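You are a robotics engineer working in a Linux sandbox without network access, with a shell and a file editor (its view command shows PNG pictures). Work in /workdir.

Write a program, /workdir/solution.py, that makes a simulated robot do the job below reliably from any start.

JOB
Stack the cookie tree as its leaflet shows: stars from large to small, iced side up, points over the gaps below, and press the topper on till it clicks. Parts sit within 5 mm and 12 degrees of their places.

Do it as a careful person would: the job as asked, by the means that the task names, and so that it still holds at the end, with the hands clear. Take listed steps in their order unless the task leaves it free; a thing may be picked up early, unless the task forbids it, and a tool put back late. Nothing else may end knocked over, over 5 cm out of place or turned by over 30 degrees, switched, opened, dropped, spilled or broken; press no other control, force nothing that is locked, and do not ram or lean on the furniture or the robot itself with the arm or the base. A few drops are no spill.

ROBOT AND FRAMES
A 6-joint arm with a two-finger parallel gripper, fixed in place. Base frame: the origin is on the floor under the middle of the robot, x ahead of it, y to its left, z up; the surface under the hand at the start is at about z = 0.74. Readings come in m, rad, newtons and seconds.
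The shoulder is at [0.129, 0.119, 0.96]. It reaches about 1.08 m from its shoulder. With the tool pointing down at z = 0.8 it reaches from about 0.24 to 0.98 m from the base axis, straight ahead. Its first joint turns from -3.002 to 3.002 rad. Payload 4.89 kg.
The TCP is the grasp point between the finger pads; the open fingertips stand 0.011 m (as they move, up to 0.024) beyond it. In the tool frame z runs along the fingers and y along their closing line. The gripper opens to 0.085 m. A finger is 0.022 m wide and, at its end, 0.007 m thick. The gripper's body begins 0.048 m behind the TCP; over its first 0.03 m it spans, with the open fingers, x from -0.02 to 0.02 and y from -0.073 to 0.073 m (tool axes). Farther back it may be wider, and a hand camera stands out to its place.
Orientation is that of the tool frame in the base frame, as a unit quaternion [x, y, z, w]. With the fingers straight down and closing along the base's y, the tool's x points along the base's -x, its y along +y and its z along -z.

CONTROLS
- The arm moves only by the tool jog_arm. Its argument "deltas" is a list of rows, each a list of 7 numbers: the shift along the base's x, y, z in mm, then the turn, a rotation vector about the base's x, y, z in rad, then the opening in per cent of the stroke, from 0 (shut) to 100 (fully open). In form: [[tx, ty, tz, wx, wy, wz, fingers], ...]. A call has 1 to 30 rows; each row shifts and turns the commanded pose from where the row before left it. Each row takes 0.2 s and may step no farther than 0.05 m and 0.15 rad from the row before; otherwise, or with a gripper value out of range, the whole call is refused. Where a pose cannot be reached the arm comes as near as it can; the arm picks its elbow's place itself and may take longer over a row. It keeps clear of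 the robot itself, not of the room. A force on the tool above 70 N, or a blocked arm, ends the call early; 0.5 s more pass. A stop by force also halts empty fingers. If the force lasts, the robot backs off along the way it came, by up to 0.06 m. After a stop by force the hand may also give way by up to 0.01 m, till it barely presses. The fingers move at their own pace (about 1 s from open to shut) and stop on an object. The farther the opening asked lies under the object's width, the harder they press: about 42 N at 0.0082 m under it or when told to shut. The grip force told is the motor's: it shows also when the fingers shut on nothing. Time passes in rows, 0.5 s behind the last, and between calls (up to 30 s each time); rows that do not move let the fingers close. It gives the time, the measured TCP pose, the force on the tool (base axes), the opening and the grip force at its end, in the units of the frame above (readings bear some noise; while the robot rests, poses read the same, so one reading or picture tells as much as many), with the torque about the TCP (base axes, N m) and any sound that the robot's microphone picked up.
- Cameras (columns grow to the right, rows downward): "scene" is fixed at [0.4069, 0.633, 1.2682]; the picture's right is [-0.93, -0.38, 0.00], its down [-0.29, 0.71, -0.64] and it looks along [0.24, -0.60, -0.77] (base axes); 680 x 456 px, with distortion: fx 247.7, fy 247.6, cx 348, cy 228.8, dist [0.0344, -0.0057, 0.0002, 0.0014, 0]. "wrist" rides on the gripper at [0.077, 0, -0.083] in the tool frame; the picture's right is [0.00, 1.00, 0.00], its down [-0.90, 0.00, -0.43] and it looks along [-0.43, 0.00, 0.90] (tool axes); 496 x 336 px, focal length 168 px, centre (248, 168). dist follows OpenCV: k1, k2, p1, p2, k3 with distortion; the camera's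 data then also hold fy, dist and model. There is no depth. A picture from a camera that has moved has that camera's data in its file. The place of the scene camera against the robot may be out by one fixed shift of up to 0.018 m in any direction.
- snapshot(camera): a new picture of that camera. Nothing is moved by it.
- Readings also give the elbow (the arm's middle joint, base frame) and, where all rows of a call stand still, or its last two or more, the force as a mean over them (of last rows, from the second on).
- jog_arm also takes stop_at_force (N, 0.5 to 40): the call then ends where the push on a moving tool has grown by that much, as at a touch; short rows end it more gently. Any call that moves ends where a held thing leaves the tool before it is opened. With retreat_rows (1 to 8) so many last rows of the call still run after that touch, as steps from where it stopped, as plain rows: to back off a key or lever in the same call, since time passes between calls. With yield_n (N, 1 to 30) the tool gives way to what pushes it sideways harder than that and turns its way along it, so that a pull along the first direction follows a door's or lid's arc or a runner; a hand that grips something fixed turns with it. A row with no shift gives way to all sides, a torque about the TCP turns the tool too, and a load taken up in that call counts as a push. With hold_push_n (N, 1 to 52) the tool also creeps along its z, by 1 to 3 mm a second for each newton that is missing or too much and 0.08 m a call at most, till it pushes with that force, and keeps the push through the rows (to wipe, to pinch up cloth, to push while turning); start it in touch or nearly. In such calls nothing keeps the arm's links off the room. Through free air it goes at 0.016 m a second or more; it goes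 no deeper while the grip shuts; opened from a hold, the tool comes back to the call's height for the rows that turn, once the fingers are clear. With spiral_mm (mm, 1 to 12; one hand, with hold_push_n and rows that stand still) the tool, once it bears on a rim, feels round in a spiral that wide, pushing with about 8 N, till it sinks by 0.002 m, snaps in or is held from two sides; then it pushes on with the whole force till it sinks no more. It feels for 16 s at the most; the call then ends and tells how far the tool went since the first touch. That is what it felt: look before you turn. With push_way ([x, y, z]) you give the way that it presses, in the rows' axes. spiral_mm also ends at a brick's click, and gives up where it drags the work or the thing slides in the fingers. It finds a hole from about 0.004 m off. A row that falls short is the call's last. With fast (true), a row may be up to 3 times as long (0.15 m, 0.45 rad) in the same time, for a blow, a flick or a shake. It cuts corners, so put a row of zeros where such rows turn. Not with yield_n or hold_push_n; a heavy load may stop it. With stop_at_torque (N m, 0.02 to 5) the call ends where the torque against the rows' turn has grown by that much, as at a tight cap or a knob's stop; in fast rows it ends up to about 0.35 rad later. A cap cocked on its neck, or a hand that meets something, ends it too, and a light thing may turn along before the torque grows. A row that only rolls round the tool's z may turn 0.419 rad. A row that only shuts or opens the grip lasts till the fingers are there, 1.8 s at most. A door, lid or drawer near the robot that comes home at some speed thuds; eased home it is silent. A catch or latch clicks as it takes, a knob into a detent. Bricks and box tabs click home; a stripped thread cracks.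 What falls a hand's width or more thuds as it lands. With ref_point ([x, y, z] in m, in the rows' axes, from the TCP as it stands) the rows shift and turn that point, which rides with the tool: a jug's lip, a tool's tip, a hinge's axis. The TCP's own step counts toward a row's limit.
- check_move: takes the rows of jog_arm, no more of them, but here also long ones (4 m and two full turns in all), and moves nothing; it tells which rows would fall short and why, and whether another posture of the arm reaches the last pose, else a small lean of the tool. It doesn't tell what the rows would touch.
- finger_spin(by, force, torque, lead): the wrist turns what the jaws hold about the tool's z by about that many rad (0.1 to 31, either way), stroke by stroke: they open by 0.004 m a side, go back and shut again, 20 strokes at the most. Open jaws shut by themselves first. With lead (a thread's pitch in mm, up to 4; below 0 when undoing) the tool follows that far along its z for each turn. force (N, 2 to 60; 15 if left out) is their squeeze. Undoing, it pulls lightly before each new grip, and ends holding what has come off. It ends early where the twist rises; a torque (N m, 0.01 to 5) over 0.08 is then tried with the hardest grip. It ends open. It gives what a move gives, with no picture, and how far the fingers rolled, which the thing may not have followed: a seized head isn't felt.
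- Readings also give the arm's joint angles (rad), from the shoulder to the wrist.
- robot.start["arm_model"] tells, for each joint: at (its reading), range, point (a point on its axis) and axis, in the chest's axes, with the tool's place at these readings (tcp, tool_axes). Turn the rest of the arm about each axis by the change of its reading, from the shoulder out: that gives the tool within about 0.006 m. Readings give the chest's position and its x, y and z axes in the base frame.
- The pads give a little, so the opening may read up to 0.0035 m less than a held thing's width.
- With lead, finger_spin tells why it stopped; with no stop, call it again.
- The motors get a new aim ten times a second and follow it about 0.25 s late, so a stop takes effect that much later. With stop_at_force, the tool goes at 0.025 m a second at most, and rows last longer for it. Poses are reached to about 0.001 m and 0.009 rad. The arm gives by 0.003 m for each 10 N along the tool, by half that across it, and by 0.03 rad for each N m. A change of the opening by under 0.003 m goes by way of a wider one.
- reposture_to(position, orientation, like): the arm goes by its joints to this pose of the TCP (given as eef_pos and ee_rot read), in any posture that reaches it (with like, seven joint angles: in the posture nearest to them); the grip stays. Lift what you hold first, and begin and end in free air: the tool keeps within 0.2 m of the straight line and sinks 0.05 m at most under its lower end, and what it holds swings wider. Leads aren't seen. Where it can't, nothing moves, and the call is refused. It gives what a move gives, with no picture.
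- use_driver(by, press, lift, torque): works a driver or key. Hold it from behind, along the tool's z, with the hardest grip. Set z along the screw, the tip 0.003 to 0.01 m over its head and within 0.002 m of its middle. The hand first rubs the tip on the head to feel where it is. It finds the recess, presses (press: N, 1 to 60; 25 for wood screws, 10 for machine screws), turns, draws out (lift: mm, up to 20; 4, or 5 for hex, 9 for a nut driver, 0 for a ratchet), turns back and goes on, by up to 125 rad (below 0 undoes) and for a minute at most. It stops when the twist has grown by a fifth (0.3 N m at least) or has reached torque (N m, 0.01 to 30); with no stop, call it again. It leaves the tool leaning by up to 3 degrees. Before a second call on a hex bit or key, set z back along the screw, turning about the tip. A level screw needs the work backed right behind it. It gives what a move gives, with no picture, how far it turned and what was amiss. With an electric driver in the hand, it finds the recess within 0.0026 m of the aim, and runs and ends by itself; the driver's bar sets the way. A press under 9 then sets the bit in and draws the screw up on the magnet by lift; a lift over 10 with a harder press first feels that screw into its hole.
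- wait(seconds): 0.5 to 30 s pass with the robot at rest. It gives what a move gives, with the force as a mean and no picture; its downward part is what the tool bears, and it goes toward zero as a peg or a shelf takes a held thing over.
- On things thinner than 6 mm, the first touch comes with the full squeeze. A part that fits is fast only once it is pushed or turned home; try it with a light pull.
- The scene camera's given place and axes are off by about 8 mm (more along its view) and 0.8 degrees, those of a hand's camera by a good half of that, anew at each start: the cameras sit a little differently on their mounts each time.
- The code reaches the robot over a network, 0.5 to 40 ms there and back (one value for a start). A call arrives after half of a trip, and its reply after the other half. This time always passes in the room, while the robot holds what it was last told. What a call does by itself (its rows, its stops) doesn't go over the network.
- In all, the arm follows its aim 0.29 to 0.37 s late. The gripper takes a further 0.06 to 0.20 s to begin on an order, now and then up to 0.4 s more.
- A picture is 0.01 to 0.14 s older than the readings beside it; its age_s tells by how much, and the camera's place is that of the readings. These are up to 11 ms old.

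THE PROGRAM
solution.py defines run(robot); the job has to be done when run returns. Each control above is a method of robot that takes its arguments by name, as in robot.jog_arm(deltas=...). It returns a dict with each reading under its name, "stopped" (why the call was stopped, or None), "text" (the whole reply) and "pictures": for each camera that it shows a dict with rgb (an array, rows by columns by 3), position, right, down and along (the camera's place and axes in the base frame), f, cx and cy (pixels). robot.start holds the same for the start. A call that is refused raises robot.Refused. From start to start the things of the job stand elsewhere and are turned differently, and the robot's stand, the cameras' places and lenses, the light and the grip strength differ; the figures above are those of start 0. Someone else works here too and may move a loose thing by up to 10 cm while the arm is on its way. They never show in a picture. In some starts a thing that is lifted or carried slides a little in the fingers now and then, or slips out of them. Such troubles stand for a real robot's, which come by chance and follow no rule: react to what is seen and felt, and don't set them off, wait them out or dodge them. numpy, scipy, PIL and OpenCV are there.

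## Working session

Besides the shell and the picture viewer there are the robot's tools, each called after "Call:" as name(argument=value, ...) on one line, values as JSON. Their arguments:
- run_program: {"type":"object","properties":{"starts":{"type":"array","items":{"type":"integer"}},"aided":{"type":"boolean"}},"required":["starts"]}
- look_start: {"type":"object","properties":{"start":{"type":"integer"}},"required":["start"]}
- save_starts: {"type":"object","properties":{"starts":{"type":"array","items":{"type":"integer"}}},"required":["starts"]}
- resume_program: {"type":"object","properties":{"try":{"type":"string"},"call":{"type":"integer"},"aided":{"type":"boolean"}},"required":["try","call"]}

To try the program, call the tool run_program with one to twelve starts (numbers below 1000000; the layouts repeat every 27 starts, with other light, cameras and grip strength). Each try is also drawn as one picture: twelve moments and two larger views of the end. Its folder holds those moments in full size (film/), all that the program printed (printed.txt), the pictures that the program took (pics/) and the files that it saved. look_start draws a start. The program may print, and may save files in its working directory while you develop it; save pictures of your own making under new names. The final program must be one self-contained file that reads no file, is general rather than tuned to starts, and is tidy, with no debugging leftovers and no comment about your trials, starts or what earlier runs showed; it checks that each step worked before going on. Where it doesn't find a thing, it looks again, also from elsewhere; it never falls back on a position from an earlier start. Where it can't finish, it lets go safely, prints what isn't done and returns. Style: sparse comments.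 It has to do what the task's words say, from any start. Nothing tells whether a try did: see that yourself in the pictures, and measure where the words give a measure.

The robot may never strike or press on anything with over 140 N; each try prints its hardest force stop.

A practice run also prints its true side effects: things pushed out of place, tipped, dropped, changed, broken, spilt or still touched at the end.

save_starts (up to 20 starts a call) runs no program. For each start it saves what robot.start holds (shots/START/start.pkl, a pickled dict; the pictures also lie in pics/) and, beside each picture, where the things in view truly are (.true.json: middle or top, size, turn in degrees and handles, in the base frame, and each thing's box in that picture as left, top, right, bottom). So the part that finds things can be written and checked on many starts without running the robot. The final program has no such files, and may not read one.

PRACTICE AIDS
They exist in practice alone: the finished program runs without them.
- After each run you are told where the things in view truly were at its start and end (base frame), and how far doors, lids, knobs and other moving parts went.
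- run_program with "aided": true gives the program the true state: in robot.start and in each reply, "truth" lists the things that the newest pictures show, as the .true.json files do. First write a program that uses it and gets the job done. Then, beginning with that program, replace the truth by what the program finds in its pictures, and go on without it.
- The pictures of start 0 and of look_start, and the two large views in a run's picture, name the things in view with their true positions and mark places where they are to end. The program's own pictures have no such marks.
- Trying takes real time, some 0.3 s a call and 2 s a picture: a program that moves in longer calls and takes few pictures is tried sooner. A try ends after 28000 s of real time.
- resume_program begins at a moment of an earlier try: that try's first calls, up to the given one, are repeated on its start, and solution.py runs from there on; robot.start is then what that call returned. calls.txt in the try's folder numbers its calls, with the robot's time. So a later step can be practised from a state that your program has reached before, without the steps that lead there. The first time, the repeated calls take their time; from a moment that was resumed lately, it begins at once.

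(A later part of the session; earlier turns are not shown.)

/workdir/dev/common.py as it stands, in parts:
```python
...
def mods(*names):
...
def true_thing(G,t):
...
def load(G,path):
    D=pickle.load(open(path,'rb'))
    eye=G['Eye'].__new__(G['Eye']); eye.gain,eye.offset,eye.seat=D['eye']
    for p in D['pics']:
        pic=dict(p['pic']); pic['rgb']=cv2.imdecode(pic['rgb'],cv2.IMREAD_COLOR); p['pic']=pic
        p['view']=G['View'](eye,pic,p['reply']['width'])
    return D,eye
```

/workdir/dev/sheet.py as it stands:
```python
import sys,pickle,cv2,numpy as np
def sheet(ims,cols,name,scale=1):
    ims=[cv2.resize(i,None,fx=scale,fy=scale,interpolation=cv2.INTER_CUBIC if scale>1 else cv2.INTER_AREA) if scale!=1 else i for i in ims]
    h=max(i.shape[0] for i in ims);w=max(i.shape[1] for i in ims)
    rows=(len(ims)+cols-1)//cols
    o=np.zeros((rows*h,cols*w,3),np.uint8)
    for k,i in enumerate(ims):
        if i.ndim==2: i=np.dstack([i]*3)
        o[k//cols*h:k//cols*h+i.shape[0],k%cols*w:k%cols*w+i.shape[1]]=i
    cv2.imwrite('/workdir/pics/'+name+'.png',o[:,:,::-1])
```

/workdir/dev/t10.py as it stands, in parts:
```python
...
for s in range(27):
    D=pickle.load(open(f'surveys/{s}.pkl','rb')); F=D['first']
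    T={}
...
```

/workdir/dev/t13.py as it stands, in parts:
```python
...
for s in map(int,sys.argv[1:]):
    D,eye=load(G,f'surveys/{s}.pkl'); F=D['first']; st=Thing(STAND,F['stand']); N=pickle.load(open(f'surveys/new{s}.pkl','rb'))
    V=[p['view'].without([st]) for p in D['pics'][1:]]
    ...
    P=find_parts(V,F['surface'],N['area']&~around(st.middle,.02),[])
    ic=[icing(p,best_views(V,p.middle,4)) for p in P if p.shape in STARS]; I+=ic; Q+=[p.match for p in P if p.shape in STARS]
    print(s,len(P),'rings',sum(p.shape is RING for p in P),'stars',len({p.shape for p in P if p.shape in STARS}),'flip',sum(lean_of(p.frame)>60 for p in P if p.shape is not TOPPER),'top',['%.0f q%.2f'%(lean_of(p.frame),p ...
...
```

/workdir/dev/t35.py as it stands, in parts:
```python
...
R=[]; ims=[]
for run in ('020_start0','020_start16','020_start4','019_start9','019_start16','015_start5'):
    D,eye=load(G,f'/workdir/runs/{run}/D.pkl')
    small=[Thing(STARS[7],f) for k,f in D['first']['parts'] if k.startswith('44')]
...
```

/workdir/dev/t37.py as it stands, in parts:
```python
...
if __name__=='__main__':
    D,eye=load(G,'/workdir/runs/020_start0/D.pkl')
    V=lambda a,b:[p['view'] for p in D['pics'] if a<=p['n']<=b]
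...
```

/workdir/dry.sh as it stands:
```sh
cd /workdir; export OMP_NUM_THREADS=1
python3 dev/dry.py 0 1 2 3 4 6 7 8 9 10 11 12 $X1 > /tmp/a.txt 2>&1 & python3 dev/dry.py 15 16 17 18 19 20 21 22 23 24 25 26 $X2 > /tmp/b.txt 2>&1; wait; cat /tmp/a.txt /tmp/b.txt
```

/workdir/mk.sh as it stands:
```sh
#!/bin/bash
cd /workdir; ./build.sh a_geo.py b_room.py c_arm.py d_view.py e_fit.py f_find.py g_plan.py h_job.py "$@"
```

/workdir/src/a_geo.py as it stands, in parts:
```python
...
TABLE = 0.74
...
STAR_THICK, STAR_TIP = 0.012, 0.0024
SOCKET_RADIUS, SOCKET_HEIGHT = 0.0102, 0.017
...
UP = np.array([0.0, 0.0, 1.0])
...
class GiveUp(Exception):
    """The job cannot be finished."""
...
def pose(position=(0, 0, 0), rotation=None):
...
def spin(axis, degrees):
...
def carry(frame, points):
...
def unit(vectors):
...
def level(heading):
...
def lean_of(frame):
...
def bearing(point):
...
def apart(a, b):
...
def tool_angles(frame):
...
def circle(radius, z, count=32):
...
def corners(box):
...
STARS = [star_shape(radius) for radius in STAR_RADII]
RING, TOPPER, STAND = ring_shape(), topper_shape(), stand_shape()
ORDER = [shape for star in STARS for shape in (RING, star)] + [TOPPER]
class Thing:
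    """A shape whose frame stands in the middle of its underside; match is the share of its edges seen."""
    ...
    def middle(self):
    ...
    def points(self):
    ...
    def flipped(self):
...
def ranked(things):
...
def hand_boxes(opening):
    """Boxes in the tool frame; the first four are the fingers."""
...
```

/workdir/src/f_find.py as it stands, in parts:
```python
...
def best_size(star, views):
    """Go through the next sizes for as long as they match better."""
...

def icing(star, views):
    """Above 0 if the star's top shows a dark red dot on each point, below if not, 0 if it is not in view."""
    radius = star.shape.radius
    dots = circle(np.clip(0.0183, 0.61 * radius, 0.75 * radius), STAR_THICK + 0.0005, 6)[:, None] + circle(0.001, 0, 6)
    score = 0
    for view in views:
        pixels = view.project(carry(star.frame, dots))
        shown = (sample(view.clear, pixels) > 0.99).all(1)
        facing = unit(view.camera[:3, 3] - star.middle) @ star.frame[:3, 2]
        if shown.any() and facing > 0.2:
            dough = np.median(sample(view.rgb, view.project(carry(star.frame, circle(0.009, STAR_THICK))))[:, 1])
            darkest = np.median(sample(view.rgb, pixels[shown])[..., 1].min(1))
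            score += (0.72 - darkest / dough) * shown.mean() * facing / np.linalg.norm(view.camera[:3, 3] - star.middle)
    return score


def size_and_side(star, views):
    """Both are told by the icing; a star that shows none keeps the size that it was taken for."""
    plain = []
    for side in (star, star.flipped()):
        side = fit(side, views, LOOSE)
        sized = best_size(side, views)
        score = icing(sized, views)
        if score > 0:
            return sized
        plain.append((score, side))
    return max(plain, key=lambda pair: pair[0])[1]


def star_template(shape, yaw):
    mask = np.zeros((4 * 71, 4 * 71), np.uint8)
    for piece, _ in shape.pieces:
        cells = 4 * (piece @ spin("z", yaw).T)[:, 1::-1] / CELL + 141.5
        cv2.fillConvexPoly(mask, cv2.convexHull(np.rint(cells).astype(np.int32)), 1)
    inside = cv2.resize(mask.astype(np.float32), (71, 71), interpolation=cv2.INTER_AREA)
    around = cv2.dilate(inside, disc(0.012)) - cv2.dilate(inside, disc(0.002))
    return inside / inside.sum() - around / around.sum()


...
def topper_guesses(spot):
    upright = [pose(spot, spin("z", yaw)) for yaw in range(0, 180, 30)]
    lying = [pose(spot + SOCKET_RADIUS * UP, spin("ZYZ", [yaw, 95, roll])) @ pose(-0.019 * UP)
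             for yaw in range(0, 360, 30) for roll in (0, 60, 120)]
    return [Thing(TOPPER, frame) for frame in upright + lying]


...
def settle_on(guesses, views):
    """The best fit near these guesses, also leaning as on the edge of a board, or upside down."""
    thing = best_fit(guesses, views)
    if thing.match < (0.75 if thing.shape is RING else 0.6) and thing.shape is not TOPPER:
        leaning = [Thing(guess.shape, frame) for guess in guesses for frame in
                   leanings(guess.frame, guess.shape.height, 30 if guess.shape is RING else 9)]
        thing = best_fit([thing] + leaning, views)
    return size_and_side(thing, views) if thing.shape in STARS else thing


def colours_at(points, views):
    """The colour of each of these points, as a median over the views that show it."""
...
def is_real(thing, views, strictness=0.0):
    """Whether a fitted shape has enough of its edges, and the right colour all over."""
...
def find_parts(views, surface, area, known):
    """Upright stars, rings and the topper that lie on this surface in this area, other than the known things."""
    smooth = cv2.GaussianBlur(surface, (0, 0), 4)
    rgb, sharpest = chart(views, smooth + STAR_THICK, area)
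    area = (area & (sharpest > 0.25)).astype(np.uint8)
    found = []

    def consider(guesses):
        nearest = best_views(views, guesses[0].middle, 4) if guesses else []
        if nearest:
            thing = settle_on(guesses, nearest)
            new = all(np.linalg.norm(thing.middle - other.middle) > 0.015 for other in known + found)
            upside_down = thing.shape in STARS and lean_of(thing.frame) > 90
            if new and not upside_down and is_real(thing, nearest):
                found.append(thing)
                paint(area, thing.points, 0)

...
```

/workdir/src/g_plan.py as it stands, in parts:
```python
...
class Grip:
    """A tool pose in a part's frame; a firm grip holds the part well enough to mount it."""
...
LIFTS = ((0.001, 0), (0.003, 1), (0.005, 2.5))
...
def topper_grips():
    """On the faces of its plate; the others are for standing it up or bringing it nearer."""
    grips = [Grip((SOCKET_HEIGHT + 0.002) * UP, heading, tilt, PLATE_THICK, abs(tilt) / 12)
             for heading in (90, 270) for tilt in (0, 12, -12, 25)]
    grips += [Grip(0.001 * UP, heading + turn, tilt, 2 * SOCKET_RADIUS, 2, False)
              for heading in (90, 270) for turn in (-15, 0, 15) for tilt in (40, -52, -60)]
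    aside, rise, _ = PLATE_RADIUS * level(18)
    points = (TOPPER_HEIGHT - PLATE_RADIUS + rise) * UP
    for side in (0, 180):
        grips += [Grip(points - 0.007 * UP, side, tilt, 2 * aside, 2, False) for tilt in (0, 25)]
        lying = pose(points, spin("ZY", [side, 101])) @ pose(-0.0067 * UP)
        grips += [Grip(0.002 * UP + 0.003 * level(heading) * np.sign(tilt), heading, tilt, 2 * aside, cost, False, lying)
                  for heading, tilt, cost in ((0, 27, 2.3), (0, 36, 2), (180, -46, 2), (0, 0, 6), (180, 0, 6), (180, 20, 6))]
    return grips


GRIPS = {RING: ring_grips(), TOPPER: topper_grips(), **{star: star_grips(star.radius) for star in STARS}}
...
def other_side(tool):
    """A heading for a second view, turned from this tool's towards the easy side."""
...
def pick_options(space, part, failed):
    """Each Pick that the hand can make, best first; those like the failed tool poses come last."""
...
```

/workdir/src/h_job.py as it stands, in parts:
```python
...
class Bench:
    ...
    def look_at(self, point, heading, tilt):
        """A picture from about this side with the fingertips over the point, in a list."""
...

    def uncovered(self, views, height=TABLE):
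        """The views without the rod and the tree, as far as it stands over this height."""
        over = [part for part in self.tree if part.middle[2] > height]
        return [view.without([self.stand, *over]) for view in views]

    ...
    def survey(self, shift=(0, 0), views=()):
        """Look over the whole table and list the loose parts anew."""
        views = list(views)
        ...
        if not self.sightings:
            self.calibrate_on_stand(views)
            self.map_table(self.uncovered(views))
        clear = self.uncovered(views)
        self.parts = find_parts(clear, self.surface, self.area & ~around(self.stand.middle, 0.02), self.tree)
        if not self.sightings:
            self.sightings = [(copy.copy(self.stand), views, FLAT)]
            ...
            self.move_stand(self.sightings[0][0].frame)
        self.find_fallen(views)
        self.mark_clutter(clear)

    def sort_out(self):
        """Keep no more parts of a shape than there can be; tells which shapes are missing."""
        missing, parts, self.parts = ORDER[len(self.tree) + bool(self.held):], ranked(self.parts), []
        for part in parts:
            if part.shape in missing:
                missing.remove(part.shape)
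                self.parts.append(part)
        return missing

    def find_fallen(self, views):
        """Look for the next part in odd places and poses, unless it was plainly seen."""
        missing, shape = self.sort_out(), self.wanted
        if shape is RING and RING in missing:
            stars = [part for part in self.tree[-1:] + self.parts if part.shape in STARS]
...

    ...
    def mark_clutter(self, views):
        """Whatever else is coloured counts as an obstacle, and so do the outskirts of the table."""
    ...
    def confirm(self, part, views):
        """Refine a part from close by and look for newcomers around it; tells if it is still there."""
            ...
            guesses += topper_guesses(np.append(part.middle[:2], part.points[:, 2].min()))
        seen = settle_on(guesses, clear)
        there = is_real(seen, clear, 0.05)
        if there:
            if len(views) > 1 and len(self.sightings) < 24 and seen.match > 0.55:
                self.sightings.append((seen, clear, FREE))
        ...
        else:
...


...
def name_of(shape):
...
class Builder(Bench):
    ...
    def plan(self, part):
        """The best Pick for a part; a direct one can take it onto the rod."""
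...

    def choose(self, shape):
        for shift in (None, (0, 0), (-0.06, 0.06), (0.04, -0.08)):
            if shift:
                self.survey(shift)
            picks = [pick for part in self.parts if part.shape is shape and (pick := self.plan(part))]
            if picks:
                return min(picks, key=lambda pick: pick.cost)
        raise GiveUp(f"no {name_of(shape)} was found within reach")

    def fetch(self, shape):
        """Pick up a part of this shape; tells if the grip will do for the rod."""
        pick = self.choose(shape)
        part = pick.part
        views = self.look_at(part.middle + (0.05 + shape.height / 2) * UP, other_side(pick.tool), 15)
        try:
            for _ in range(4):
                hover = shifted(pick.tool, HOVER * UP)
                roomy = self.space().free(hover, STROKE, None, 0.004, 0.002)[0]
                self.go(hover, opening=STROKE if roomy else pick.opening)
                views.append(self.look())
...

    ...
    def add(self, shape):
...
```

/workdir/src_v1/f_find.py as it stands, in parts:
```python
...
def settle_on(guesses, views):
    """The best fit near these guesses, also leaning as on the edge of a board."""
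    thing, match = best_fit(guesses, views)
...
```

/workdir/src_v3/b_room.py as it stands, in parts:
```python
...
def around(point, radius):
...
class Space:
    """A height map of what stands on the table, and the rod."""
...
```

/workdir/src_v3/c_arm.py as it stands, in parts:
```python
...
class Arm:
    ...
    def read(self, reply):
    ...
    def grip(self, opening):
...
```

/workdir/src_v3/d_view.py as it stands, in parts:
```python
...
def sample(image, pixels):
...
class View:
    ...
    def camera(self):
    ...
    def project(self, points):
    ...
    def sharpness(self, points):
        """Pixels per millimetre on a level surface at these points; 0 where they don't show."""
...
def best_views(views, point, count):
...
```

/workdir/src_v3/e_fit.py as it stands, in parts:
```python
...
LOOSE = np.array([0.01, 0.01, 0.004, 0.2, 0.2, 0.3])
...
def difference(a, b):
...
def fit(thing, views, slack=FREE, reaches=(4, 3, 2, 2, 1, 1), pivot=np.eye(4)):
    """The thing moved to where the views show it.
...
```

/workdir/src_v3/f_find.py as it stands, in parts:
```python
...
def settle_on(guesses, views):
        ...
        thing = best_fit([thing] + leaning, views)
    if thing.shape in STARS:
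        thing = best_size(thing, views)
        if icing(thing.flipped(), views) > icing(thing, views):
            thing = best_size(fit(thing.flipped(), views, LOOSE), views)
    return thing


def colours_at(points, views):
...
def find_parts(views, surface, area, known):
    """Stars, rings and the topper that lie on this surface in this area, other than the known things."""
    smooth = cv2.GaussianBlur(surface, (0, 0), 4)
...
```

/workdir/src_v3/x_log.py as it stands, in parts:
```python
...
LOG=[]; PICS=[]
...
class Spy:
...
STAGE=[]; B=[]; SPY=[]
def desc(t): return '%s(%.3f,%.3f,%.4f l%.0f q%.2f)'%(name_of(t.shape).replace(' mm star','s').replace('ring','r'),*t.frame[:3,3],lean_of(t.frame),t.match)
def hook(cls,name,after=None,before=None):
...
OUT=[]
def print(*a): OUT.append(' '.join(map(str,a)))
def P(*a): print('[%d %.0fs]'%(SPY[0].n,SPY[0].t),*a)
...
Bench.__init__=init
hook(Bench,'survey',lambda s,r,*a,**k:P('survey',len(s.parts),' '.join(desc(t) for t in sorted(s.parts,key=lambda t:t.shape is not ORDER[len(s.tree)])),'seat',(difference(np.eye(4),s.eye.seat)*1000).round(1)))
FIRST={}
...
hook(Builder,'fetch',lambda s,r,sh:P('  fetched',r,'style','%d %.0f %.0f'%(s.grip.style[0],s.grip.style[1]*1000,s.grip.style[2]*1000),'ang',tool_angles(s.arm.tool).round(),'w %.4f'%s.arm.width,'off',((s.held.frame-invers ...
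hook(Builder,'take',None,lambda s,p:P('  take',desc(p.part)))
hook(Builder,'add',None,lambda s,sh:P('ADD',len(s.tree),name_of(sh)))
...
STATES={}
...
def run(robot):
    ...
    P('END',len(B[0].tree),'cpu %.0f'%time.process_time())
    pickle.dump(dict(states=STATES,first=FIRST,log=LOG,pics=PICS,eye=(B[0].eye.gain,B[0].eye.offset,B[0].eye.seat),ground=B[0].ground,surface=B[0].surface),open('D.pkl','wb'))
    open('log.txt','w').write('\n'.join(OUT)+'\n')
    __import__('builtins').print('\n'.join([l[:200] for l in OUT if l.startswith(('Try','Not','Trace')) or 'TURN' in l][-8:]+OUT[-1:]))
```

```bash
cd /workdir && df -h . | tail -1; nproc; export OMP_NUM_THREADS=1; (python dev/t13.py 0 1 2 3 4 6 7 8 9 10 11 12 > /tmp/a1.txt 2>&1 & python dev/t13.py 15 16 17 18 19 20 21 22 23 24 25 26 > /tmp/b1.txt 2>&1; wait); cat /tmp/a1.txt /tmp/b1.txt; timeout 300 bash dry.sh
```

```text
/dev/vda        252G  2.8G   79G   4% /
2
0 17 rings 8 stars 8 flip 0 top ['1 q0.67'] icing 0.74 cpu 4.6
1 15 rings 8 stars 6 flip 0 top ['1 q0.61'] icing 0.20 cpu 13.8
2 17 rings 8 stars 8 flip 0 top ['3 q0.67'] icing 1.05 cpu 5.5
3 11 rings 8 stars 2 flip 0 top ['3 q0.63'] icing 0.06 cpu 26.4
4 17 rings 8 stars 8 flip 0 top ['105 q0.58'] icing 1.26 cpu 4.9
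Traceback (most recent call last):
  File "/workdir/dev/t13.py", line 10, in <module>
    print(s,len(P),'rings',sum(p.shape is RING for p in P),'stars',len({p.shape for p in P if p.shape in STARS}),'flip',sum(lean_of(p.frame)>60 for p in P if p.shape is not TOPPER),'top',['%.0f q%.2f'%(lean_of(p.frame),p.match) for p in P if p.shape is TOPPER],'icing %.2f'%min(ic),'cpu %.1f'%(time.process_time()-t1))
                                                                                                                                                                                                                                                                                  ~~~^^^^
ValueError: min() iterable argument is empty
15 15 rings 8 stars 6 flip 0 top ['3 q0.67'] icing 0.22 cpu 7.4
16 17 rings 8 stars 8 flip 0 top ['3 q0.68'] icing 0.74 cpu 4.7
Traceback (most recent call last):
  File "/workdir/dev/t13.py", line 10, in <module>
    print(s,len(P),'rings',sum(p.shape is RING for p in P),'stars',len({p.shape for p in P if p.shape in STARS}),'flip',sum(lean_of(p.frame)>60 for p in P if p.shape is not TOPPER),'top',['%.0f q%.2f'%(lean_of(p.frame),p.match) for p in P if p.shape is TOPPER],'icing %.2f'%min(ic),'cpu %.1f'%(time.process_time()-t1))
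                                                                                                                                                                                                                                                                                  ~~~^^^^
ValueError: min() iterable argument is empty
0 17 t565 cpu21 single 0 SURVEY top:0/19
1 17 t571 cpu19 single 0 SURVEY rin:0/3 top:0/19
2 17 t563 cpu17 single 0 SURVEY 84:20/1<76> top:-12/19
3 17 t566 cpu19 single 0 SURVEY 84:20/1<-77> rin:20/1<84> top:0/19
4 16 t532 cpu18 single 0 SURVEY SURVEY SURVEY SURVEY GIVEUP no topper was found within reach
6 17 t576 cpu20 single 0 SURVEY top:0/19
7 17 t579 cpu21 single 0 SURVEY 74:20/1<-99> rin:0/3 top:0/19<-79>
8 17 t570 cpu19 single 0 SURVEY rin:20/1<-128> top:0/19<-78>
9 17 t571 cpu17 single 0 SURVEY top:0/19
10 17 t566 cpu20 single 0 SURVEY rin:0/3 top:0/19<81>
11 17 t556 cpu18 single 0 SURVEY top:0/19<84>
12 17 t568 cpu17 single 0 SURVEY rin:20/1<81> rin:0/3 top:0/19
15 17 t573 cpu20 single 0 SURVEY 44:20/1<72> top:0/19
16 17 t570 cpu21 single 0 SURVEY rin:27/1<78> rin:27/1<-82> top:0/19<81>
17 17 t564 cpu18 single 0 SURVEY 94:20/1<70> 84:27/1<-88> top:0/19
18 17 t576 cpu21 single 0 SURVEY rin:20/1<97> top:0/19
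19 17 t564 cpu17 single 0 SURVEY top:0/19
20 17 t575 cpu19 single 0 SURVEY rin:34/1<85> top:0/19
21 17 t572 cpu21 single 0 SURVEY rin:27/1<80> rin:27/1<108> rin:20/3 top:0/19
22 17 t580 cpu21 single 0 SURVEY rin:20/1<110> top:0/19
23 17 t611 cpu21 single 0 SURVEY rin:20/1<100> top:-52/1<-88> ASIDE top:0/19
24 17 t562 cpu20 single 0 SURVEY rin:20/1<113> top:0/19<76>
25 17 t564 cpu16 single 0 SURVEY top:0/19
26 17 t564 cpu17 single 0 SURVEY rin:27/3 44:20/3 top:0/19
```

```bash
cd /workdir && python - <<'EOF'
s=open('src/x_log.py').read()
s=s.replace("hook(Builder,'take',None,lambda s,p:P('  take',desc(p.part)))","""def truly(t):
    L=[x for x in SPY[0].truth or [] if t.shape.kind in x['name'] and np.linalg.norm(x['centre']-t.middle)<.02]
    return ' '.join('TRUE d%s tilt %s size %.0f'%(((t.middle-x['centre'])*1e3).round(),x['tilt'],x['size'][0]*1e3) for x in L[:1])
hook(Builder,'take',None,lambda s,p:P('  take',desc(p.part),truly(p.part)))""")
s=s.replace("key=lambda t:t.shape is not ORDER[len(s.tree)])),'seat',(difference(np.eye(4),s.eye.seat)*1000).round(1)))","key=lambda t:t.shape is not s.wanted)[:17 if not s.tree else 8])))")
s=s.replace("""    pickle.dump(dict(states=STATES,first=FIRST,log=LOG,pics=PICS,""","""    for k in range(0,len(PICS),90): pickle.dump(PICS[k:k+90],open('P%02d.pkl'%(k//90),'wb'))
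    flips={(round(x['size'][0]*1e3),x['tilt']) for p in PICS[-12:] for x in p['truth'] or [] if 'star' in x['name'] and x['centre'][2]>.77 and x['tilt']>8}
    OUT[-1]+=' tilted %s'%flips if flips else ''
    pickle.dump(dict(states=STATES,first=FIRST,log=LOG,pics=[],""")
s=s.replace("[-8:]+OUT[-1:]","[-3:]+OUT[-1:]")
open('src/x_log.py','w').write(s)
s=open('dev/common.py').read()
s=s.replace("    eye=G['Eye']","    for f in sorted(glob.glob(os.path.dirname(path)+'/P??.pkl')): D['pics']+=pickle.load(open(f,'rb'))\n    eye=G['Eye']")
open('dev/common.py','w').write(s)
EOF
cat > src/x_drop.py <<'EOF'


DROPPED=set(); RNG=[]
_jog=Spy.jog_arm
def jog(s,**k):
    b=B[0]
    if not RNG: RNG.append(np.random.default_rng(int(np.asarray(s.start['pictures']['wrist']['rgb'],int).sum())))
    if STAGE[-1:]==['mount'] and b.held and len(b.tree) not in DROPPED and len(k['deltas'])>6:
        DROPPED.add(len(b.tree))
        if b.held.shape is not RING or RNG[0].random()<.6:
            n=int(RNG[0].integers(3,len(k['deltas'])+1))
            rows=[list(r) for r in k['deltas'][:n]]
            for r in rows[-2:]: r[6]=min(100,r[6]+24)
            o=dict(_jog(s,deltas=rows)); o['stopped']='dropped on purpose; '
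            P('DROP',name_of(b.held.shape),'row',n,'of',len(k['deltas']),np.round(o['eef_pos'],3),'stand',b.stand.frame[:2,3].round(3))
            return o
    return _jog(s,**k)
Spy.jog_arm=jog
EOF
./mk.sh x_log.py x_drop.py; rm -rf runs/009* runs/010* runs/011*
```

```text
(no output)
```

```bash
cd /workdir && cat > dev/t38.py <<'EOF'
from common import *
mods('a','b','c','d','e','f','g','h'); G=globals()
def scores(star,v,blur=0):
    R=star.shape.radius; img=cv2.GaussianBlur(v.rgb,(0,0),blur) if blur else v.rgb
    dots=circle(np.clip(.0183,.61*R,.75*R),STAR_THICK+.0005,6)
    px=v.project(carry(star.frame,dots)); ok=(sample(v.clear,px)>.99)
    if ok.sum()<3: return None
    rgb=sample(img,px)[ok]; face=np.median(sample(img,v.project(carry(star.frame,circle(.009,STAR_THICK,12)))),0)
    y=lambda c:c[...,1]-c[...,2]
    return np.median(y(rgb))/y(face), np.median(rgb[...,1])/face[1]
R=[]
for s in (6,17,3,0):
    D,eye=load(G,f'surveys/{s}.pkl'); N=pickle.load(open(f'surveys/new{s}.pkl','rb'))
    out=[]
    for k,r,f in N['parts']:
        if k=='star':
            th=Thing(STARS[int(round((.057-r)/.005))],f)
            v=best_views([p['view'] for p in D['pics'][1:]],th.middle,1)[0]; x=scores(th,v)
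            if x: out.append('%d:%.2f|%.2f/%.2f'%(r*2000,v.sharpness(th.middle[None])[0],*x))
    print(s,*sorted(out))
for run in ('020_start0','020_start16','020_start4','019_start9'):
    D,eye=load(G,f'/workdir/runs/{run}/D.pkl')
    small=[Thing(STARS[7],f) for k,f in D['first']['parts'] if k.startswith('44')]
    for p in D['pics']:
        if not('fetch' in p['stage'] or 'survey' in p['stage']): continue
        v=p['view']; ths=[(true_thing(G,t),t['tilt']) for t in p['truth'] or [] if 'star' in t['name'] and t['centre'][2]<.765 and t['size'][0]>.05 and (t['tilt']<2 or t['tilt']>160)]
        if p['level']==15: ths+=[(s,0) for s in small]
        for th,tilt in ths:
            if tilt>160: th=Thing(STARS[2],pose((.807,.239,.7487),th.frame[:3,:3])); 
            s=v.sharpness(th.middle[None])[0]
            if s<.33 or (tilt<2 and s<.6): continue
            th=fit(th,[v],LOOSE,(4,3,2,1))
            if th.match<.3: continue
            r=scores(th,v)
            if r: R.append((STARS.index(th.shape),tilt,s,*r,*scores(th,v,1.3)))
R=np.array(R)
for name,sel in [('down',R[:,1]>160)]+[(k,(R[:,1]<2)&(R[:,0]==k)) for k in range(8)]:
    for lo,hi in ((.33,.6),(.6,.8),(.8,3)):
        x=R[sel&(R[:,2]>lo)&(R[:,2]<=hi)]
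        if len(x): print(name,lo,len(x),*[np.percentile(x[:,c],[0,50,100]).round(2) for c in (3,4,5,6)])
EOF
python dev/t38.py
```

```text
6 104:0.45|0.80/0.74 114:0.50|0.68/0.78 44:0.33|0.57/1.04 54:0.51|0.51/0.88 64:0.35|0.66/1.01 74:0.42|0.70/0.95 84:0.37|0.72/0.98 94:0.43|0.75/0.81
17 104:0.48|0.84/0.86 114:0.56|0.79/0.60 44:0.43|0.49/1.12 54:0.48|0.46/0.79 64:0.46|0.59/0.71 74:0.52|0.62/0.70 84:0.47|0.72/0.89 94:0.45|0.78/0.91
3 104:0.45|0.80/0.82 114:0.49|0.83/0.69 44:0.46|0.37/0.92 54:0.52|0.43/0.73 64:0.48|0.68/0.76 74:0.45|0.69/0.89 84:0.51|0.70/0.58 94:0.48|0.75/0.66
0 104:0.39|0.87/0.60 114:0.45|0.94/0.46 44:0.39|0.63/0.91 54:0.44|0.61/0.44 64:0.46|0.73/0.39 74:0.48|0.76/0.36 84:0.44|0.67/0.31 94:0.40|0.72/0.41
down 0.33 4 [1.01 1.04 1.06] [0.98 1.   1.  ] [1.02 1.03 1.07] [1.   1.01 1.04]
down 0.6 1 [1.03 1.03 1.03] [1.01 1.01 1.01] [1.06 1.06 1.06] [1.03 1.03 1.03]
down 0.8 1 [1.07 1.07 1.07] [1.07 1.07 1.07] [1.08 1.08 1.08] [1.08 1.08 1.08]
0 0.6 4 [0.24 0.62 0.78] [0.12 0.39 0.5 ] [0.57 0.74 0.79] [0.73 0.8  0.88]
0 0.8 4 [0.25 0.38 0.55] [0.13 0.19 0.26] [0.46 0.63 0.71] [0.52 0.59 0.69]
1 0.6 4 [0.28 0.66 0.69] [0.18 0.37 0.48] [0.57 0.7  0.74] [0.73 0.76 0.87]
1 0.8 4 [0.21 0.31 0.35] [0.13 0.17 0.18] [0.47 0.58 0.6 ] [0.5  0.56 0.57]
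2 0.6 2 [0.27 0.46 0.66] [0.12 0.2  0.29] [0.56 0.64 0.72] [0.72 0.77 0.81]
2 0.8 2 [0.18 0.27 0.35] [0.11 0.15 0.19] [0.43 0.49 0.56] [0.47 0.53 0.58]
3 0.6 4 [0.39 0.62 0.77] [0.23 0.37 0.91] [0.53 0.67 0.99] [0.55 0.83 1.44]
3 0.8 6 [0.18 0.3  0.51] [0.1  0.16 0.29] [0.4  0.53 0.62] [0.44 0.54 0.69]
4 0.6 1 [0.26 0.26 0.26] [0.3 0.3 0.3] [0.4 0.4 0.4] [0.54 0.54 0.54]
4 0.8 13 [-0.1   0.33  0.55] [0.11 0.22 0.39] [-0.01  0.51  0.59] [0.28 0.56 0.72]
5 0.6 2 [0.32 0.33 0.34] [0.21 0.26 0.3 ] [0.42 0.42 0.42] [0.54 0.55 0.56]
5 0.8 11 [-0.07  0.2   0.45] [0.12 0.2  0.54] [-0.    0.36  0.55] [0.25 0.51 0.67]
6 0.6 2 [0.47 0.49 0.51] [0.31 0.33 0.34] [0.46 0.48 0.49] [0.8  0.83 0.86]
6 0.8 8 [-0.05  0.25  0.36] [0.13 0.19 0.22] [0.06 0.38 0.46] [0.31 0.58 0.71]
7 0.8 9 [0.14 0.24 0.38] [0.14 0.2  0.3 ] [0.24 0.33 0.43] [0.62 0.73 0.78]
```

```bash
cd /workdir && python - <<'EOF'
def sub(path,old,new):
    s=open(path).read(); assert s.count(old)==1,(path,old,s.count(old)); open(path,'w').write(s.replace(old,new))
F='src/f_find.py'
s=open(F).read()
a=s.index('def icing('); b=s.index('def star_template')
s=s[:a]+'''def icing(star, views):
    """Above 0 if the star's top shows the dots on its points, below if not, 0 if it is not seen from close by."""
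    radius = star.shape.radius
    dots = carry(star.frame, circle(np.clip(0.0183, 0.61 * radius, 0.75 * radius), STAR_THICK, 6))
    dough = carry(star.frame, circle(0.009, STAR_THICK))
    score = 0
    for view in views:
        sight = view.camera[:3, 3] - star.middle
        weight = max(unit(sight) @ star.frame[:3, 2] - 0.2, 0) * max(0.24 - np.linalg.norm(sight), 0)
        colours = [colours_at(points, [view]) for points in (dots, dough)]
        if weight and min(map(len, colours)) > 1:
            on_dots, on_dough = (np.median(rgb[:, 1] - rgb[:, 2]) for rgb in colours)
            score += weight * len(colours[0]) * (0.77 * on_dough - on_dots)
    return score


def size_and_side(star, views):
    """Both are told by the icing; a star that shows none keeps the size that it was taken for."""
    plain = []
    for side in (star, star.flipped()):
        side = fit(side, views, LOOSE)
        sized = best_size(side, views)
        score = icing(sized, views)
        if score > 0:
            return sized
        plain.append((score, side))
    return max(plain, key=lambda pair: pair[0])[1]


'''+s[b:]
open(F,'w').write(s)
sub(F,'''    return size_and_side(thing, views) if thing.shape in STARS else thing
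''','''    return thing
''')
sub(F,'also leaning as on the edge of a board, or upside down."""','also leaning as on the edge of a board."""')
sub(F,'''            new = all(np.linalg.norm(thing.middle - other.middle) > 0.015 for other in known + found)
            upside_down = thing.shape in STARS and lean_of(thing.frame) > 90
            if new and not upside_down and is_real(thing, nearest):
''','''            if thing.shape in STARS:
                thing = best_size(thing, nearest)
            new = all(np.linalg.norm(thing.middle - other.middle) > 0.015 for other in known + found)
            if new and icing(thing, nearest) >= 0 and is_real(thing, nearest):
''')
sub(F,'''    radius = star.shape.radius
    dots = carry(''','''    radius = star.shape.radius
    dots = carry(''')
sub(F,'''            if thing.shape in STARS:
                thing = best_size(thing, nearest)
            new = all(np.linalg.norm(thing.middle - other.middle) > 0.015 for other in known + found)
            if new and icing(thing, nearest) >= 0 and is_real(thing, nearest):
''','''            if thing.shape in STARS:
                thing = best_size(thing, nearest)
                if icing(thing, nearest) < 0:
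                    return
            if is_real(thing, nearest) and all(
                    np.linalg.norm(thing.middle - other.middle) > 0.015 for other in known + found):
''')
sub(F,'"""Upright stars, rings and the topper that lie','"""Stars, rings and the topper that lie')
H='src/h_job.py'
sub(H,'''        seen = settle_on(guesses, clear)
        there''','''        seen = settle_on(guesses, clear)
        if seen.shape in STARS:
            seen = size_and_side(seen, clear)
        there''')
sub(H,'''        clear = self.uncovered(views)
        self.parts = find_parts(clear, self.surface, self.area & ~around(self.stand.middle, 0.02), self.tree)
''','''        clear, before = self.uncovered(views), self.parts
        self.parts = find_parts(clear, self.surface, self.area & ~around(self.stand.middle, 0.02), self.tree)
''')
sub(H,'''        self.find_fallen(views)
        self.mark_clutter(clear)

    def sort_out(self):
        """Keep no more parts of a shape than there can be; tells which shapes are missing."""
        missing, parts, self.parts = ORDER[len(self.tree) + bool(self.held):], ranked(self.parts), []
        for part in parts:
''','''        self.find_fallen(views, self.sort_out(before))
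        self.sort_out(before)
        self.mark_clutter(clear)

    def sort_out(self, before):
        """Keep no more parts of a shape than there can be; tells which shapes are missing."""
        def trust(part):
            return part.match + 0.3 * any(old.shape is part.shape and apart(old.frame, part.frame) < 0.01 for old in before)

        missing = ORDER[len(self.tree) + bool(self.held):]
        parts, self.parts = sorted(self.parts, key=trust, reverse=True), []
        for part in parts:
''')
sub(H,'''    def find_fallen(self, views):
        """Look for the next part in odd places and poses, unless it was plainly seen."""
        missing, shape = self.sort_out(), self.wanted
''','''    def find_fallen(self, views, missing):
        """Look for the next part in odd places and poses, unless it was plainly seen."""
        shape = self.wanted
''')
sub(H,'''                self.parts.append(part)
        self.sort_out()
''','''                self.parts.append(part)
''')
sub('src/g_plan.py','''        grips += [Grip(0.002 * UP + 0.003 * level(heading) * np.sign(tilt), heading, tilt, 2 * aside, cost, False, lying)
                  for heading, tilt, cost in ((0, 27, 2.3), (0, 36, 2), (180, -46, 2), (0, 0, 6), (180, 0, 6), (180, 20, 6))]
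''','''        ways = ((0, 27, 2.3), (0, 36, 2), (180, -46, 2), (0, 0, 6), (180, 0, 6), (180, 20, 6))
        for (heading, tilt, cost), (low, extra) in itertools.product(ways, LIFTS):
            contact = (low + 0.0005) * UP + 0.003 * level(heading) * np.sign(tilt)
            grips.append(Grip(contact, heading, tilt, 2 * aside, cost + extra, False, lying))
''')
EOF
sed -i "s/ic=\[icing(p,best_views(V,p.middle,4)) for p in P if p.shape in STARS\]/ic=[icing(p,best_views(V,p.middle,4)) for p in P if p.shape in STARS]+[9]/" dev/t13.py
export OMP_NUM_THREADS=1; (python dev/t13.py 0 1 2 3 4 6 7 8 9 10 11 12 > /tmp/a1.txt 2>&1 & python dev/t13.py 15 16 17 18 19 20 21 22 23 24 25 26 > /tmp/b1.txt 2>&1; wait); cat /tmp/a1.txt /tmp/b1.txt | grep -v "17 rings 8 stars 8 flip 0"; python dev/dry.py 4 23 & python dev/t37.py; wait
```

```text
[0. 0. 0. 9.] [0.3688 0.4251 0.5638 0.6428 0.8385]
[0. 0. 0. 9.] [0.3384 0.4642 0.5717 0.621  0.8063]
4 16 t532 cpu17 single 0 SURVEY SURVEY SURVEY SURVEY GIVEUP no topper was found within reach
(-6, -2) [0.6 0.6] 0.60
(6, 3) [0.6 0.6] 0.60
(0, 8) [0.6 0.6] 0.62
(9, 0) [0.6 0.5] 0.61
(-8, 5) [0.6 0.5] 0.61
12 ['84s(0.883,0.412,0.7549 l1 q0.79)', 'topper(0.604,0.027,0.7641 l2 q0.73)', '74s(0.784,-0.124,0.7544 l1 q0.71)', '64s(0.562,0.529,0.7460 l2 q0.63)', '54s(0.730,0.685,0.7457 l2 q0.61)', '44s(0.898,0.216,0.7451 l6 q0.59)', '94s(0.807,0.241,0.7528 l170 q0.56)'] 8.1
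12 ['84s(0.883,0.412,0.7548 l1 q0.77)', '74s(0.783,-0.124,0.7550 l0 q0.75)', 'topper(0.604,0.027,0.7645 l2 q0.67)', '64s(0.562,0.529,0.7461 l1 q0.62)', '44s(0.898,0.216,0.7449 l5 q0.61)', '54s(0.730,0.684,0.7454 l4 q0.60)', '94s(0.806,0.240,0.7535 l9 q0.56)'] 6.9
['94s(0.807,0.240,0.7535 l170 q0.00)', '94s(0.806,0.241,0.7551 l167 q0.00)', '94s(0.806,0.241,0.7535 l10 q0.00)', '94s(0.806,0.240,0.7552 l167 q0.00)']
5
94s(0.806,0.240,0.7537 l9 q0.55) True
23 17 t611 cpu21 single 0 SURVEY rin:20/1<100> top:-52/1<-88> ASIDE top:0/19
```

```bash
cd /workdir && cat > dev/t39.py <<'EOF'
from common import *
mods('a','b','c','d','e','f','g','h'); G=globals()
D=pickle.load(open('/workdir/runs/020_start4/D.pkl','rb'))
N=pickle.load(open('/workdir/surveys/new4.pkl','rb'))
st=D['states'][489]
T=lambda p:Thing(ORDER[p[0]],p[1])
tree=[T(p) for p in st['tree']]; stand=Thing(STAND,st['stand'])
sp=Space(D['ground'],tree,stand)
for part in (T(st['parts'][0]),Thing(TOPPER,[f for k,r,f in N['parts'] if k=='topper'][0])):
    print(part.frame, part.points[:,2].min())
    for p in pick_options(sp,part,[])[:6]: print('%.2f'%p.cost,np.round(p.grip.style,3),tool_angles(p.tool).round())
    g=[g for g in GRIPS[TOPPER] if g.style[0]==27 and (part.frame@g.tool)[2,2]<-.45]
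    for x in g:
        t=part.frame@x.tool; b=hand_boxes(.046)
        print(x.low,tool_angles(t).round(),[ (carry(t,corners(k))[:,2].min()-TABLE).round(4) for k in b[[0,2,4,10]]])
EOF
python dev/t39.py
```

```text
[[ 0.1105 -0.0769 -0.9909  0.5791]
 [-0.0093 -0.997   0.0763 -0.0393]
 [-0.9938  0.0008 -0.1109  0.7538]
 [ 0.      0.      0.      1.    ]] 0.7417443600594351
2.35 [36.     0.032  0.002] [ -4. -31.  -0.]
2.43 [27.     0.032  0.002] [ -4. -22.  -0.]
3.35 [36.     0.032  0.004] [ -4. -31.  -0.]
3.43 [27.     0.032  0.004] [ -4. -22.  -0.]
4.85 [36.     0.032  0.006] [ -4. -31.  -0.]
4.93 [27.     0.032  0.006] [ -4. -22.  -0.]
0.0015 [ -4. -22.  -0.] [np.float64(0.0067), np.float64(0.0067), np.float64(0.0338), np.float64(0.0711)]
0.0035 [ -4. -22.  -0.] [np.float64(0.0087), np.float64(0.0087), np.float64(0.0357), np.float64(0.0731)]
0.0055 [ -4. -22.  -0.] [np.float64(0.0107), np.float64(0.0107), np.float64(0.0377), np.float64(0.0751)]
[[ 0.1887 -0.1739 -0.9665  0.5784]
 [-0.6311 -0.7755  0.0163 -0.0384]
 [-0.7524  0.6069 -0.256   0.7556]
 [ 0.      0.      0.      1.    ]] 0.7336809887472113
0.0015 [ 10. -27. -43.] [np.float64(-0.0146), np.float64(0.0179), np.float64(-0.0114), np.float64(0.0213)]
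0.0035 [ 10. -27. -43.] [np.float64(-0.013), np.float64(0.0195), np.float64(-0.0098), np.float64(0.0228)]
0.0055 [ 10. -27. -43.] [np.float64(-0.0114), np.float64(0.021), np.float64(-0.0082), np.float64(0.0244)]
```

```bash
cd /workdir && python - <<'EOF'
def sub(path,old,new):
    s=open(path).read(); assert s.count(old)==1,(path,old,s.count(old)); open(path,'w').write(s.replace(old,new))
F='src/f_find.py'
sub(F,'''    lying = [pose(spot + SOCKET_RADIUS * UP, spin("ZYZ", [yaw, 95, roll])) @ pose(-0.019 * UP)
             for yaw in range(0, 360, 30) for roll in (0, 60, 120)]
''','''    lying = [pose(spot + height * UP, spin("ZYZ", [yaw, lean, roll])) @ pose(-0.019 * UP)
             for yaw in range(0, 360, 20) for height, lean, roll in ((0.0097, 101, 0), (0.0133, 80, 90))]
''')
H='src/h_job.py'
sub(H,'''    def choose(self, shape):
        for shift in (None, (0, 0), (-0.06, 0.06), (0.04, -0.08)):
            if shift:
                self.survey(shift)
            picks = [pick for part in self.parts if part.shape is shape and (pick := self.plan(part))]
            if picks:
                return min(picks, key=lambda pick: pick.cost)
        raise GiveUp(f"no {name_of(shape)} was found within reach")
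''','''    def choose(self, shape):
        """The best Pick for a part of this shape; if there is none, look closer, then all over again."""
        def candidates():
            return [part for part in self.parts if part.shape is shape]

        def picks():
            return sorted(filter(None, map(self.plan, candidates())), key=lambda pick: pick.cost)

        for shift in (None, (0, 0), (-0.06, 0.06), (0.04, -0.08)):
            if shift:
                self.survey(shift)
            if found := picks():
                return found[0]
            for part in candidates():
                views = [view for turn in (-40, 40) for view in self.look_over(part, bearing(part.middle) + turn)]
                if self.confirm(part, views) and (found := picks()):
                    return found[0]
        raise GiveUp(f"no {name_of(shape)} was found within reach")
''')
sub(H,'''        views = self.look_at(part.middle + (0.05 + shape.height / 2) * UP, other_side(pick.tool), 15)
''','''        views = self.look_over(part, other_side(pick.tool))
''')
sub(H,'''    def uncovered(self''','''    def look_over(self, part, heading):
        return self.look_at(np.append(part.middle[:2], part.points[:, 2].max() + 0.05), heading, 15)

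    def uncovered(self''')
EOF
./mk.sh x_log.py x_drop.py
```

```text
(no output)
```

Call:
run_program(starts=[4,6], aided=true)

```text
start 4: the program ran to its end; ended at 1499 s after 767 calls; force stops 0; side effects: none; picture: runs/021_start4/film.png
truly, at the start (base frame, m): tree stand middle [0.7, 0.19, 0.849], turned -90.0 degrees; fondant ring middle [0.629, 0.569, 0.753], turned -37.0 degrees; star cookie middle [0.884, 0.566, 0.754], turned 101.0 degrees; fondant ring middle [0.491, 0.318, 0.745], turned 77.0 degrees; star cookie middle [0.886, -0.157, 0.754], turned -134.0 degrees; fondant ring middle [0.537, 0.263, 0.745], turned -169.0 degrees; star cookie middle [0.858, 0.066, 0.754], turned 8.0 degrees; fondant ring middle [0.59, 0.239, 0.745], turned -41.0 degrees; star cookie middle [0.737, 0.399, 0.754], turned -50.0 degrees; fondant ring middle [0.554, -0.159, 0.745], turned 122.0 degrees; star cookie middle [0.725, -0.14, 0.754], turned 9.0 degrees; fondant ring middle [0.485, -0.151, 0.745], turned -31.0 degrees; star cookie middle [0.566, 0.147, 0.746], turned 76.0 degrees; fondant ring middle [0.854, 0.216, 0.745], turned -118.0 degrees; star cookie middle [0.873, 0.366, 0.754], turned 16.0 degrees; fondant ring middle [0.632, -0.197, 0.75], turned -170.0 degrees
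truly, at the end (base frame, m): tree stand middle [0.7, 0.19, 0.849], turned -90.0 degrees; star cookie middle [0.7, 0.19, 0.779], turned 30.0 degrees; star cookie middle [0.7, 0.191, 0.802], turned -102.0 degrees; star cookie middle [0.701, 0.19, 0.824], turned -154.0 degrees; star cookie middle [0.701, 0.189, 0.847], turned 0.0 degrees; fondant ring middle [0.588, -0.095, 0.751], turned -12.0 degrees; star cookie middle [0.701, 0.19, 0.87], turned -87.0 degrees; star cookie middle [0.7, 0.189, 0.882], turned -60.0 degrees; fondant ring middle [0.854, 0.216, 0.745], turned -118.0 degrees; star cookie middle [0.873, 0.366, 0.754], turned 16.0 degrees; fondant ring middle [0.687, 0.067, 0.753], turned 167.0 degrees; star cookie middle [0.697, -0.277, 0.746], turned 80.0 degrees; sugar topper middle [0.558, -0.037, 0.749], turned -99.0 degrees
Trying again: the 64 mm star is not where it was.
Trying again: the 64 mm star is not where it was.
Not done: no 64 mm star was found within reach. Not on the tree: 64 mm star, ring, 54 mm star, ring, 44 mm star, topper.
[767 1499s] END 11 cpu 171

start 6: the program ran to its end; ended at 182 s after 94 calls; force stops 0; side effects: none; picture: runs/021_start6/film.png
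truly, at the start (base frame, m): tree stand middle [0.622, 0.184, 0.849], turned 88.0 degrees; fondant ring middle [0.752, 0.524, 0.753], turned 82.0 degrees; star cookie middle [0.594, 0.431, 0.753], turned 164.0 degrees; fondant ring middle [0.901, 0.63, 0.745], turned -49.0 degrees; star cookie middle [0.605, -0.202, 0.746], turned 128.0 degrees; fondant ring middle [0.606, 0.325, 0.753], turned 84.0 degrees; star cookie middle [0.794, 0.019, 0.754], turned -92.0 degrees; fondant ring middle [0.8, 0.633, 0.745], turned 128.0 degrees; star cookie middle [0.867, 0.178, 0.746], turned 13.0 degrees; fondant ring middle [0.916, -0.163, 0.753], turned -38.0 degrees; star cookie middle [0.783, -0.209, 0.751], turned 20.0 degrees; fondant ring middle [0.832, -0.082, 0.753], turned 45.0 degrees; star cookie middle [0.9, 0.278, 0.751], turned 178.0 degrees; fondant ring middle [0.885, 0.027, 0.753], turned 160.0 degrees; star cookie middle [0.718, 0.444, 0.754], turned 84.0 degrees; fondant ring middle [0.596, 0.069, 0.745], turned 104.0 degrees
truly, at the end (base frame, m): tree stand middle [0.622, 0.184, 0.849], turned 88.0 degrees; fondant ring middle [0.752, 0.524, 0.753], turned 82.0 degrees; star cookie middle [0.594, 0.431, 0.753], turned 164.0 degrees; fondant ring middle [0.901, 0.63, 0.745], turned -49.0 degrees; star cookie middle [0.605, -0.202, 0.746], turned 128.0 degrees; fondant ring middle [0.606, 0.325, 0.753], turned 84.0 degrees; star cookie middle [0.794, 0.019, 0.754], turned -92.0 degrees; fondant ring middle [0.8, 0.633, 0.745], turned 128.0 degrees; star cookie middle [0.867, 0.178, 0.746], turned 13.0 degrees; fondant ring middle [0.916, -0.163, 0.753], turned -38.0 degrees; star cookie middle [0.783, -0.209, 0.751], turned 20.0 degrees; fondant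 ring middle [0.832, -0.082, 0.753], turned 45.0 degrees; star cookie middle [0.9, 0.278, 0.751], turned 178.0 degrees; fondant ring middle [0.885, 0.027, 0.753], turned 160.0 degrees; star cookie middle [0.718, 0.444, 0.754], turned 84.0 degrees; fondant ring middle [0.608, 0.178, 0.767], turned 137.0 degrees
Trying again: the stand is not where it was.
Trying again: the stand is not where it was.
Not done: the ring could not be put on. Not on the tree: ring, 114 mm star, ring, 104 mm star, ring, 94 mm star, ring, 84 mm star, ring, 74 mm star, ring, 64 mm star, ring, 54 mm star, ring, 44 mm sta
[94 182s] END 0 cpu 20
```

```bash
cd /workdir; cut -c1-170 runs/021_start6/log.txt | head -40
```

```text
[24 40s] survey 17 r(0.917,-0.165,0.7485 l9 q0.73) r(0.885,0.026,0.7500 l4 q0.72) r(0.833,-0.084,0.7485 l9 q0.71) r(0.801,0.634,0.7402 l12 q0.71) r(0.606,0.326,0.7487 l9 
[24 40s] ADD 0 ring
[31 70s]   take r(0.596,0.069,0.7411 l2 q0.73) TRUE d[0. 0. 2.] tilt 0 size 24
[36 78s]   fetched True style 34 24 1 ang [  4. -36.  -0.] w 0.0239 off [ 0.5  0.  -0.4]
   [37] ['heard: thud'] F[-0.2, 0.1, 0.1] w0.0352 z1.0110
[37 81s] DROP ring row 12 of 15 [0.614 0.182 1.011] stand [0.622 0.183]
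Trying again: dropped on purpose.
[45 94s]   stand 2 q0.38 [1.  0.4]
Trying again: the stand is not where it was.
[51 105s]   stand 2 q0.36 [0.8 0.8]
Trying again: the stand is not where it was.
[57 115s]   stand 2 q0.37 [0.4 0.8]
Trying again: the stand is not where it was.
[63 126s]   stand 2 q0.36 [1.  0.4]
Trying again: the stand is not where it was.
[69 136s]   stand 2 q0.36 [0.4 0.7]
Trying again: the stand is not where it was.
[75 147s]   stand 2 q0.37 [0.7 0.7]
Trying again: the stand is not where it was.
[81 158s]   stand 2 q0.37 [0.8 0.7]
Trying again: the stand is not where it was.
[87 168s]   stand 2 q0.38 [0.6 0.7]
Trying again: the stand is not where it was.
[93 179s]   stand 2 q0.36 [0.6 0.4]
Trying again: the stand is not where it was.
Not done: the ring could not be put on. Not on the tree: ring, 114 mm star, ring, 104 mm star, ring, 94 mm star, ring, 84 mm star, ring, 74 mm star, ring, 64 mm star, rin
[94 182s] END 0 cpu 20
```

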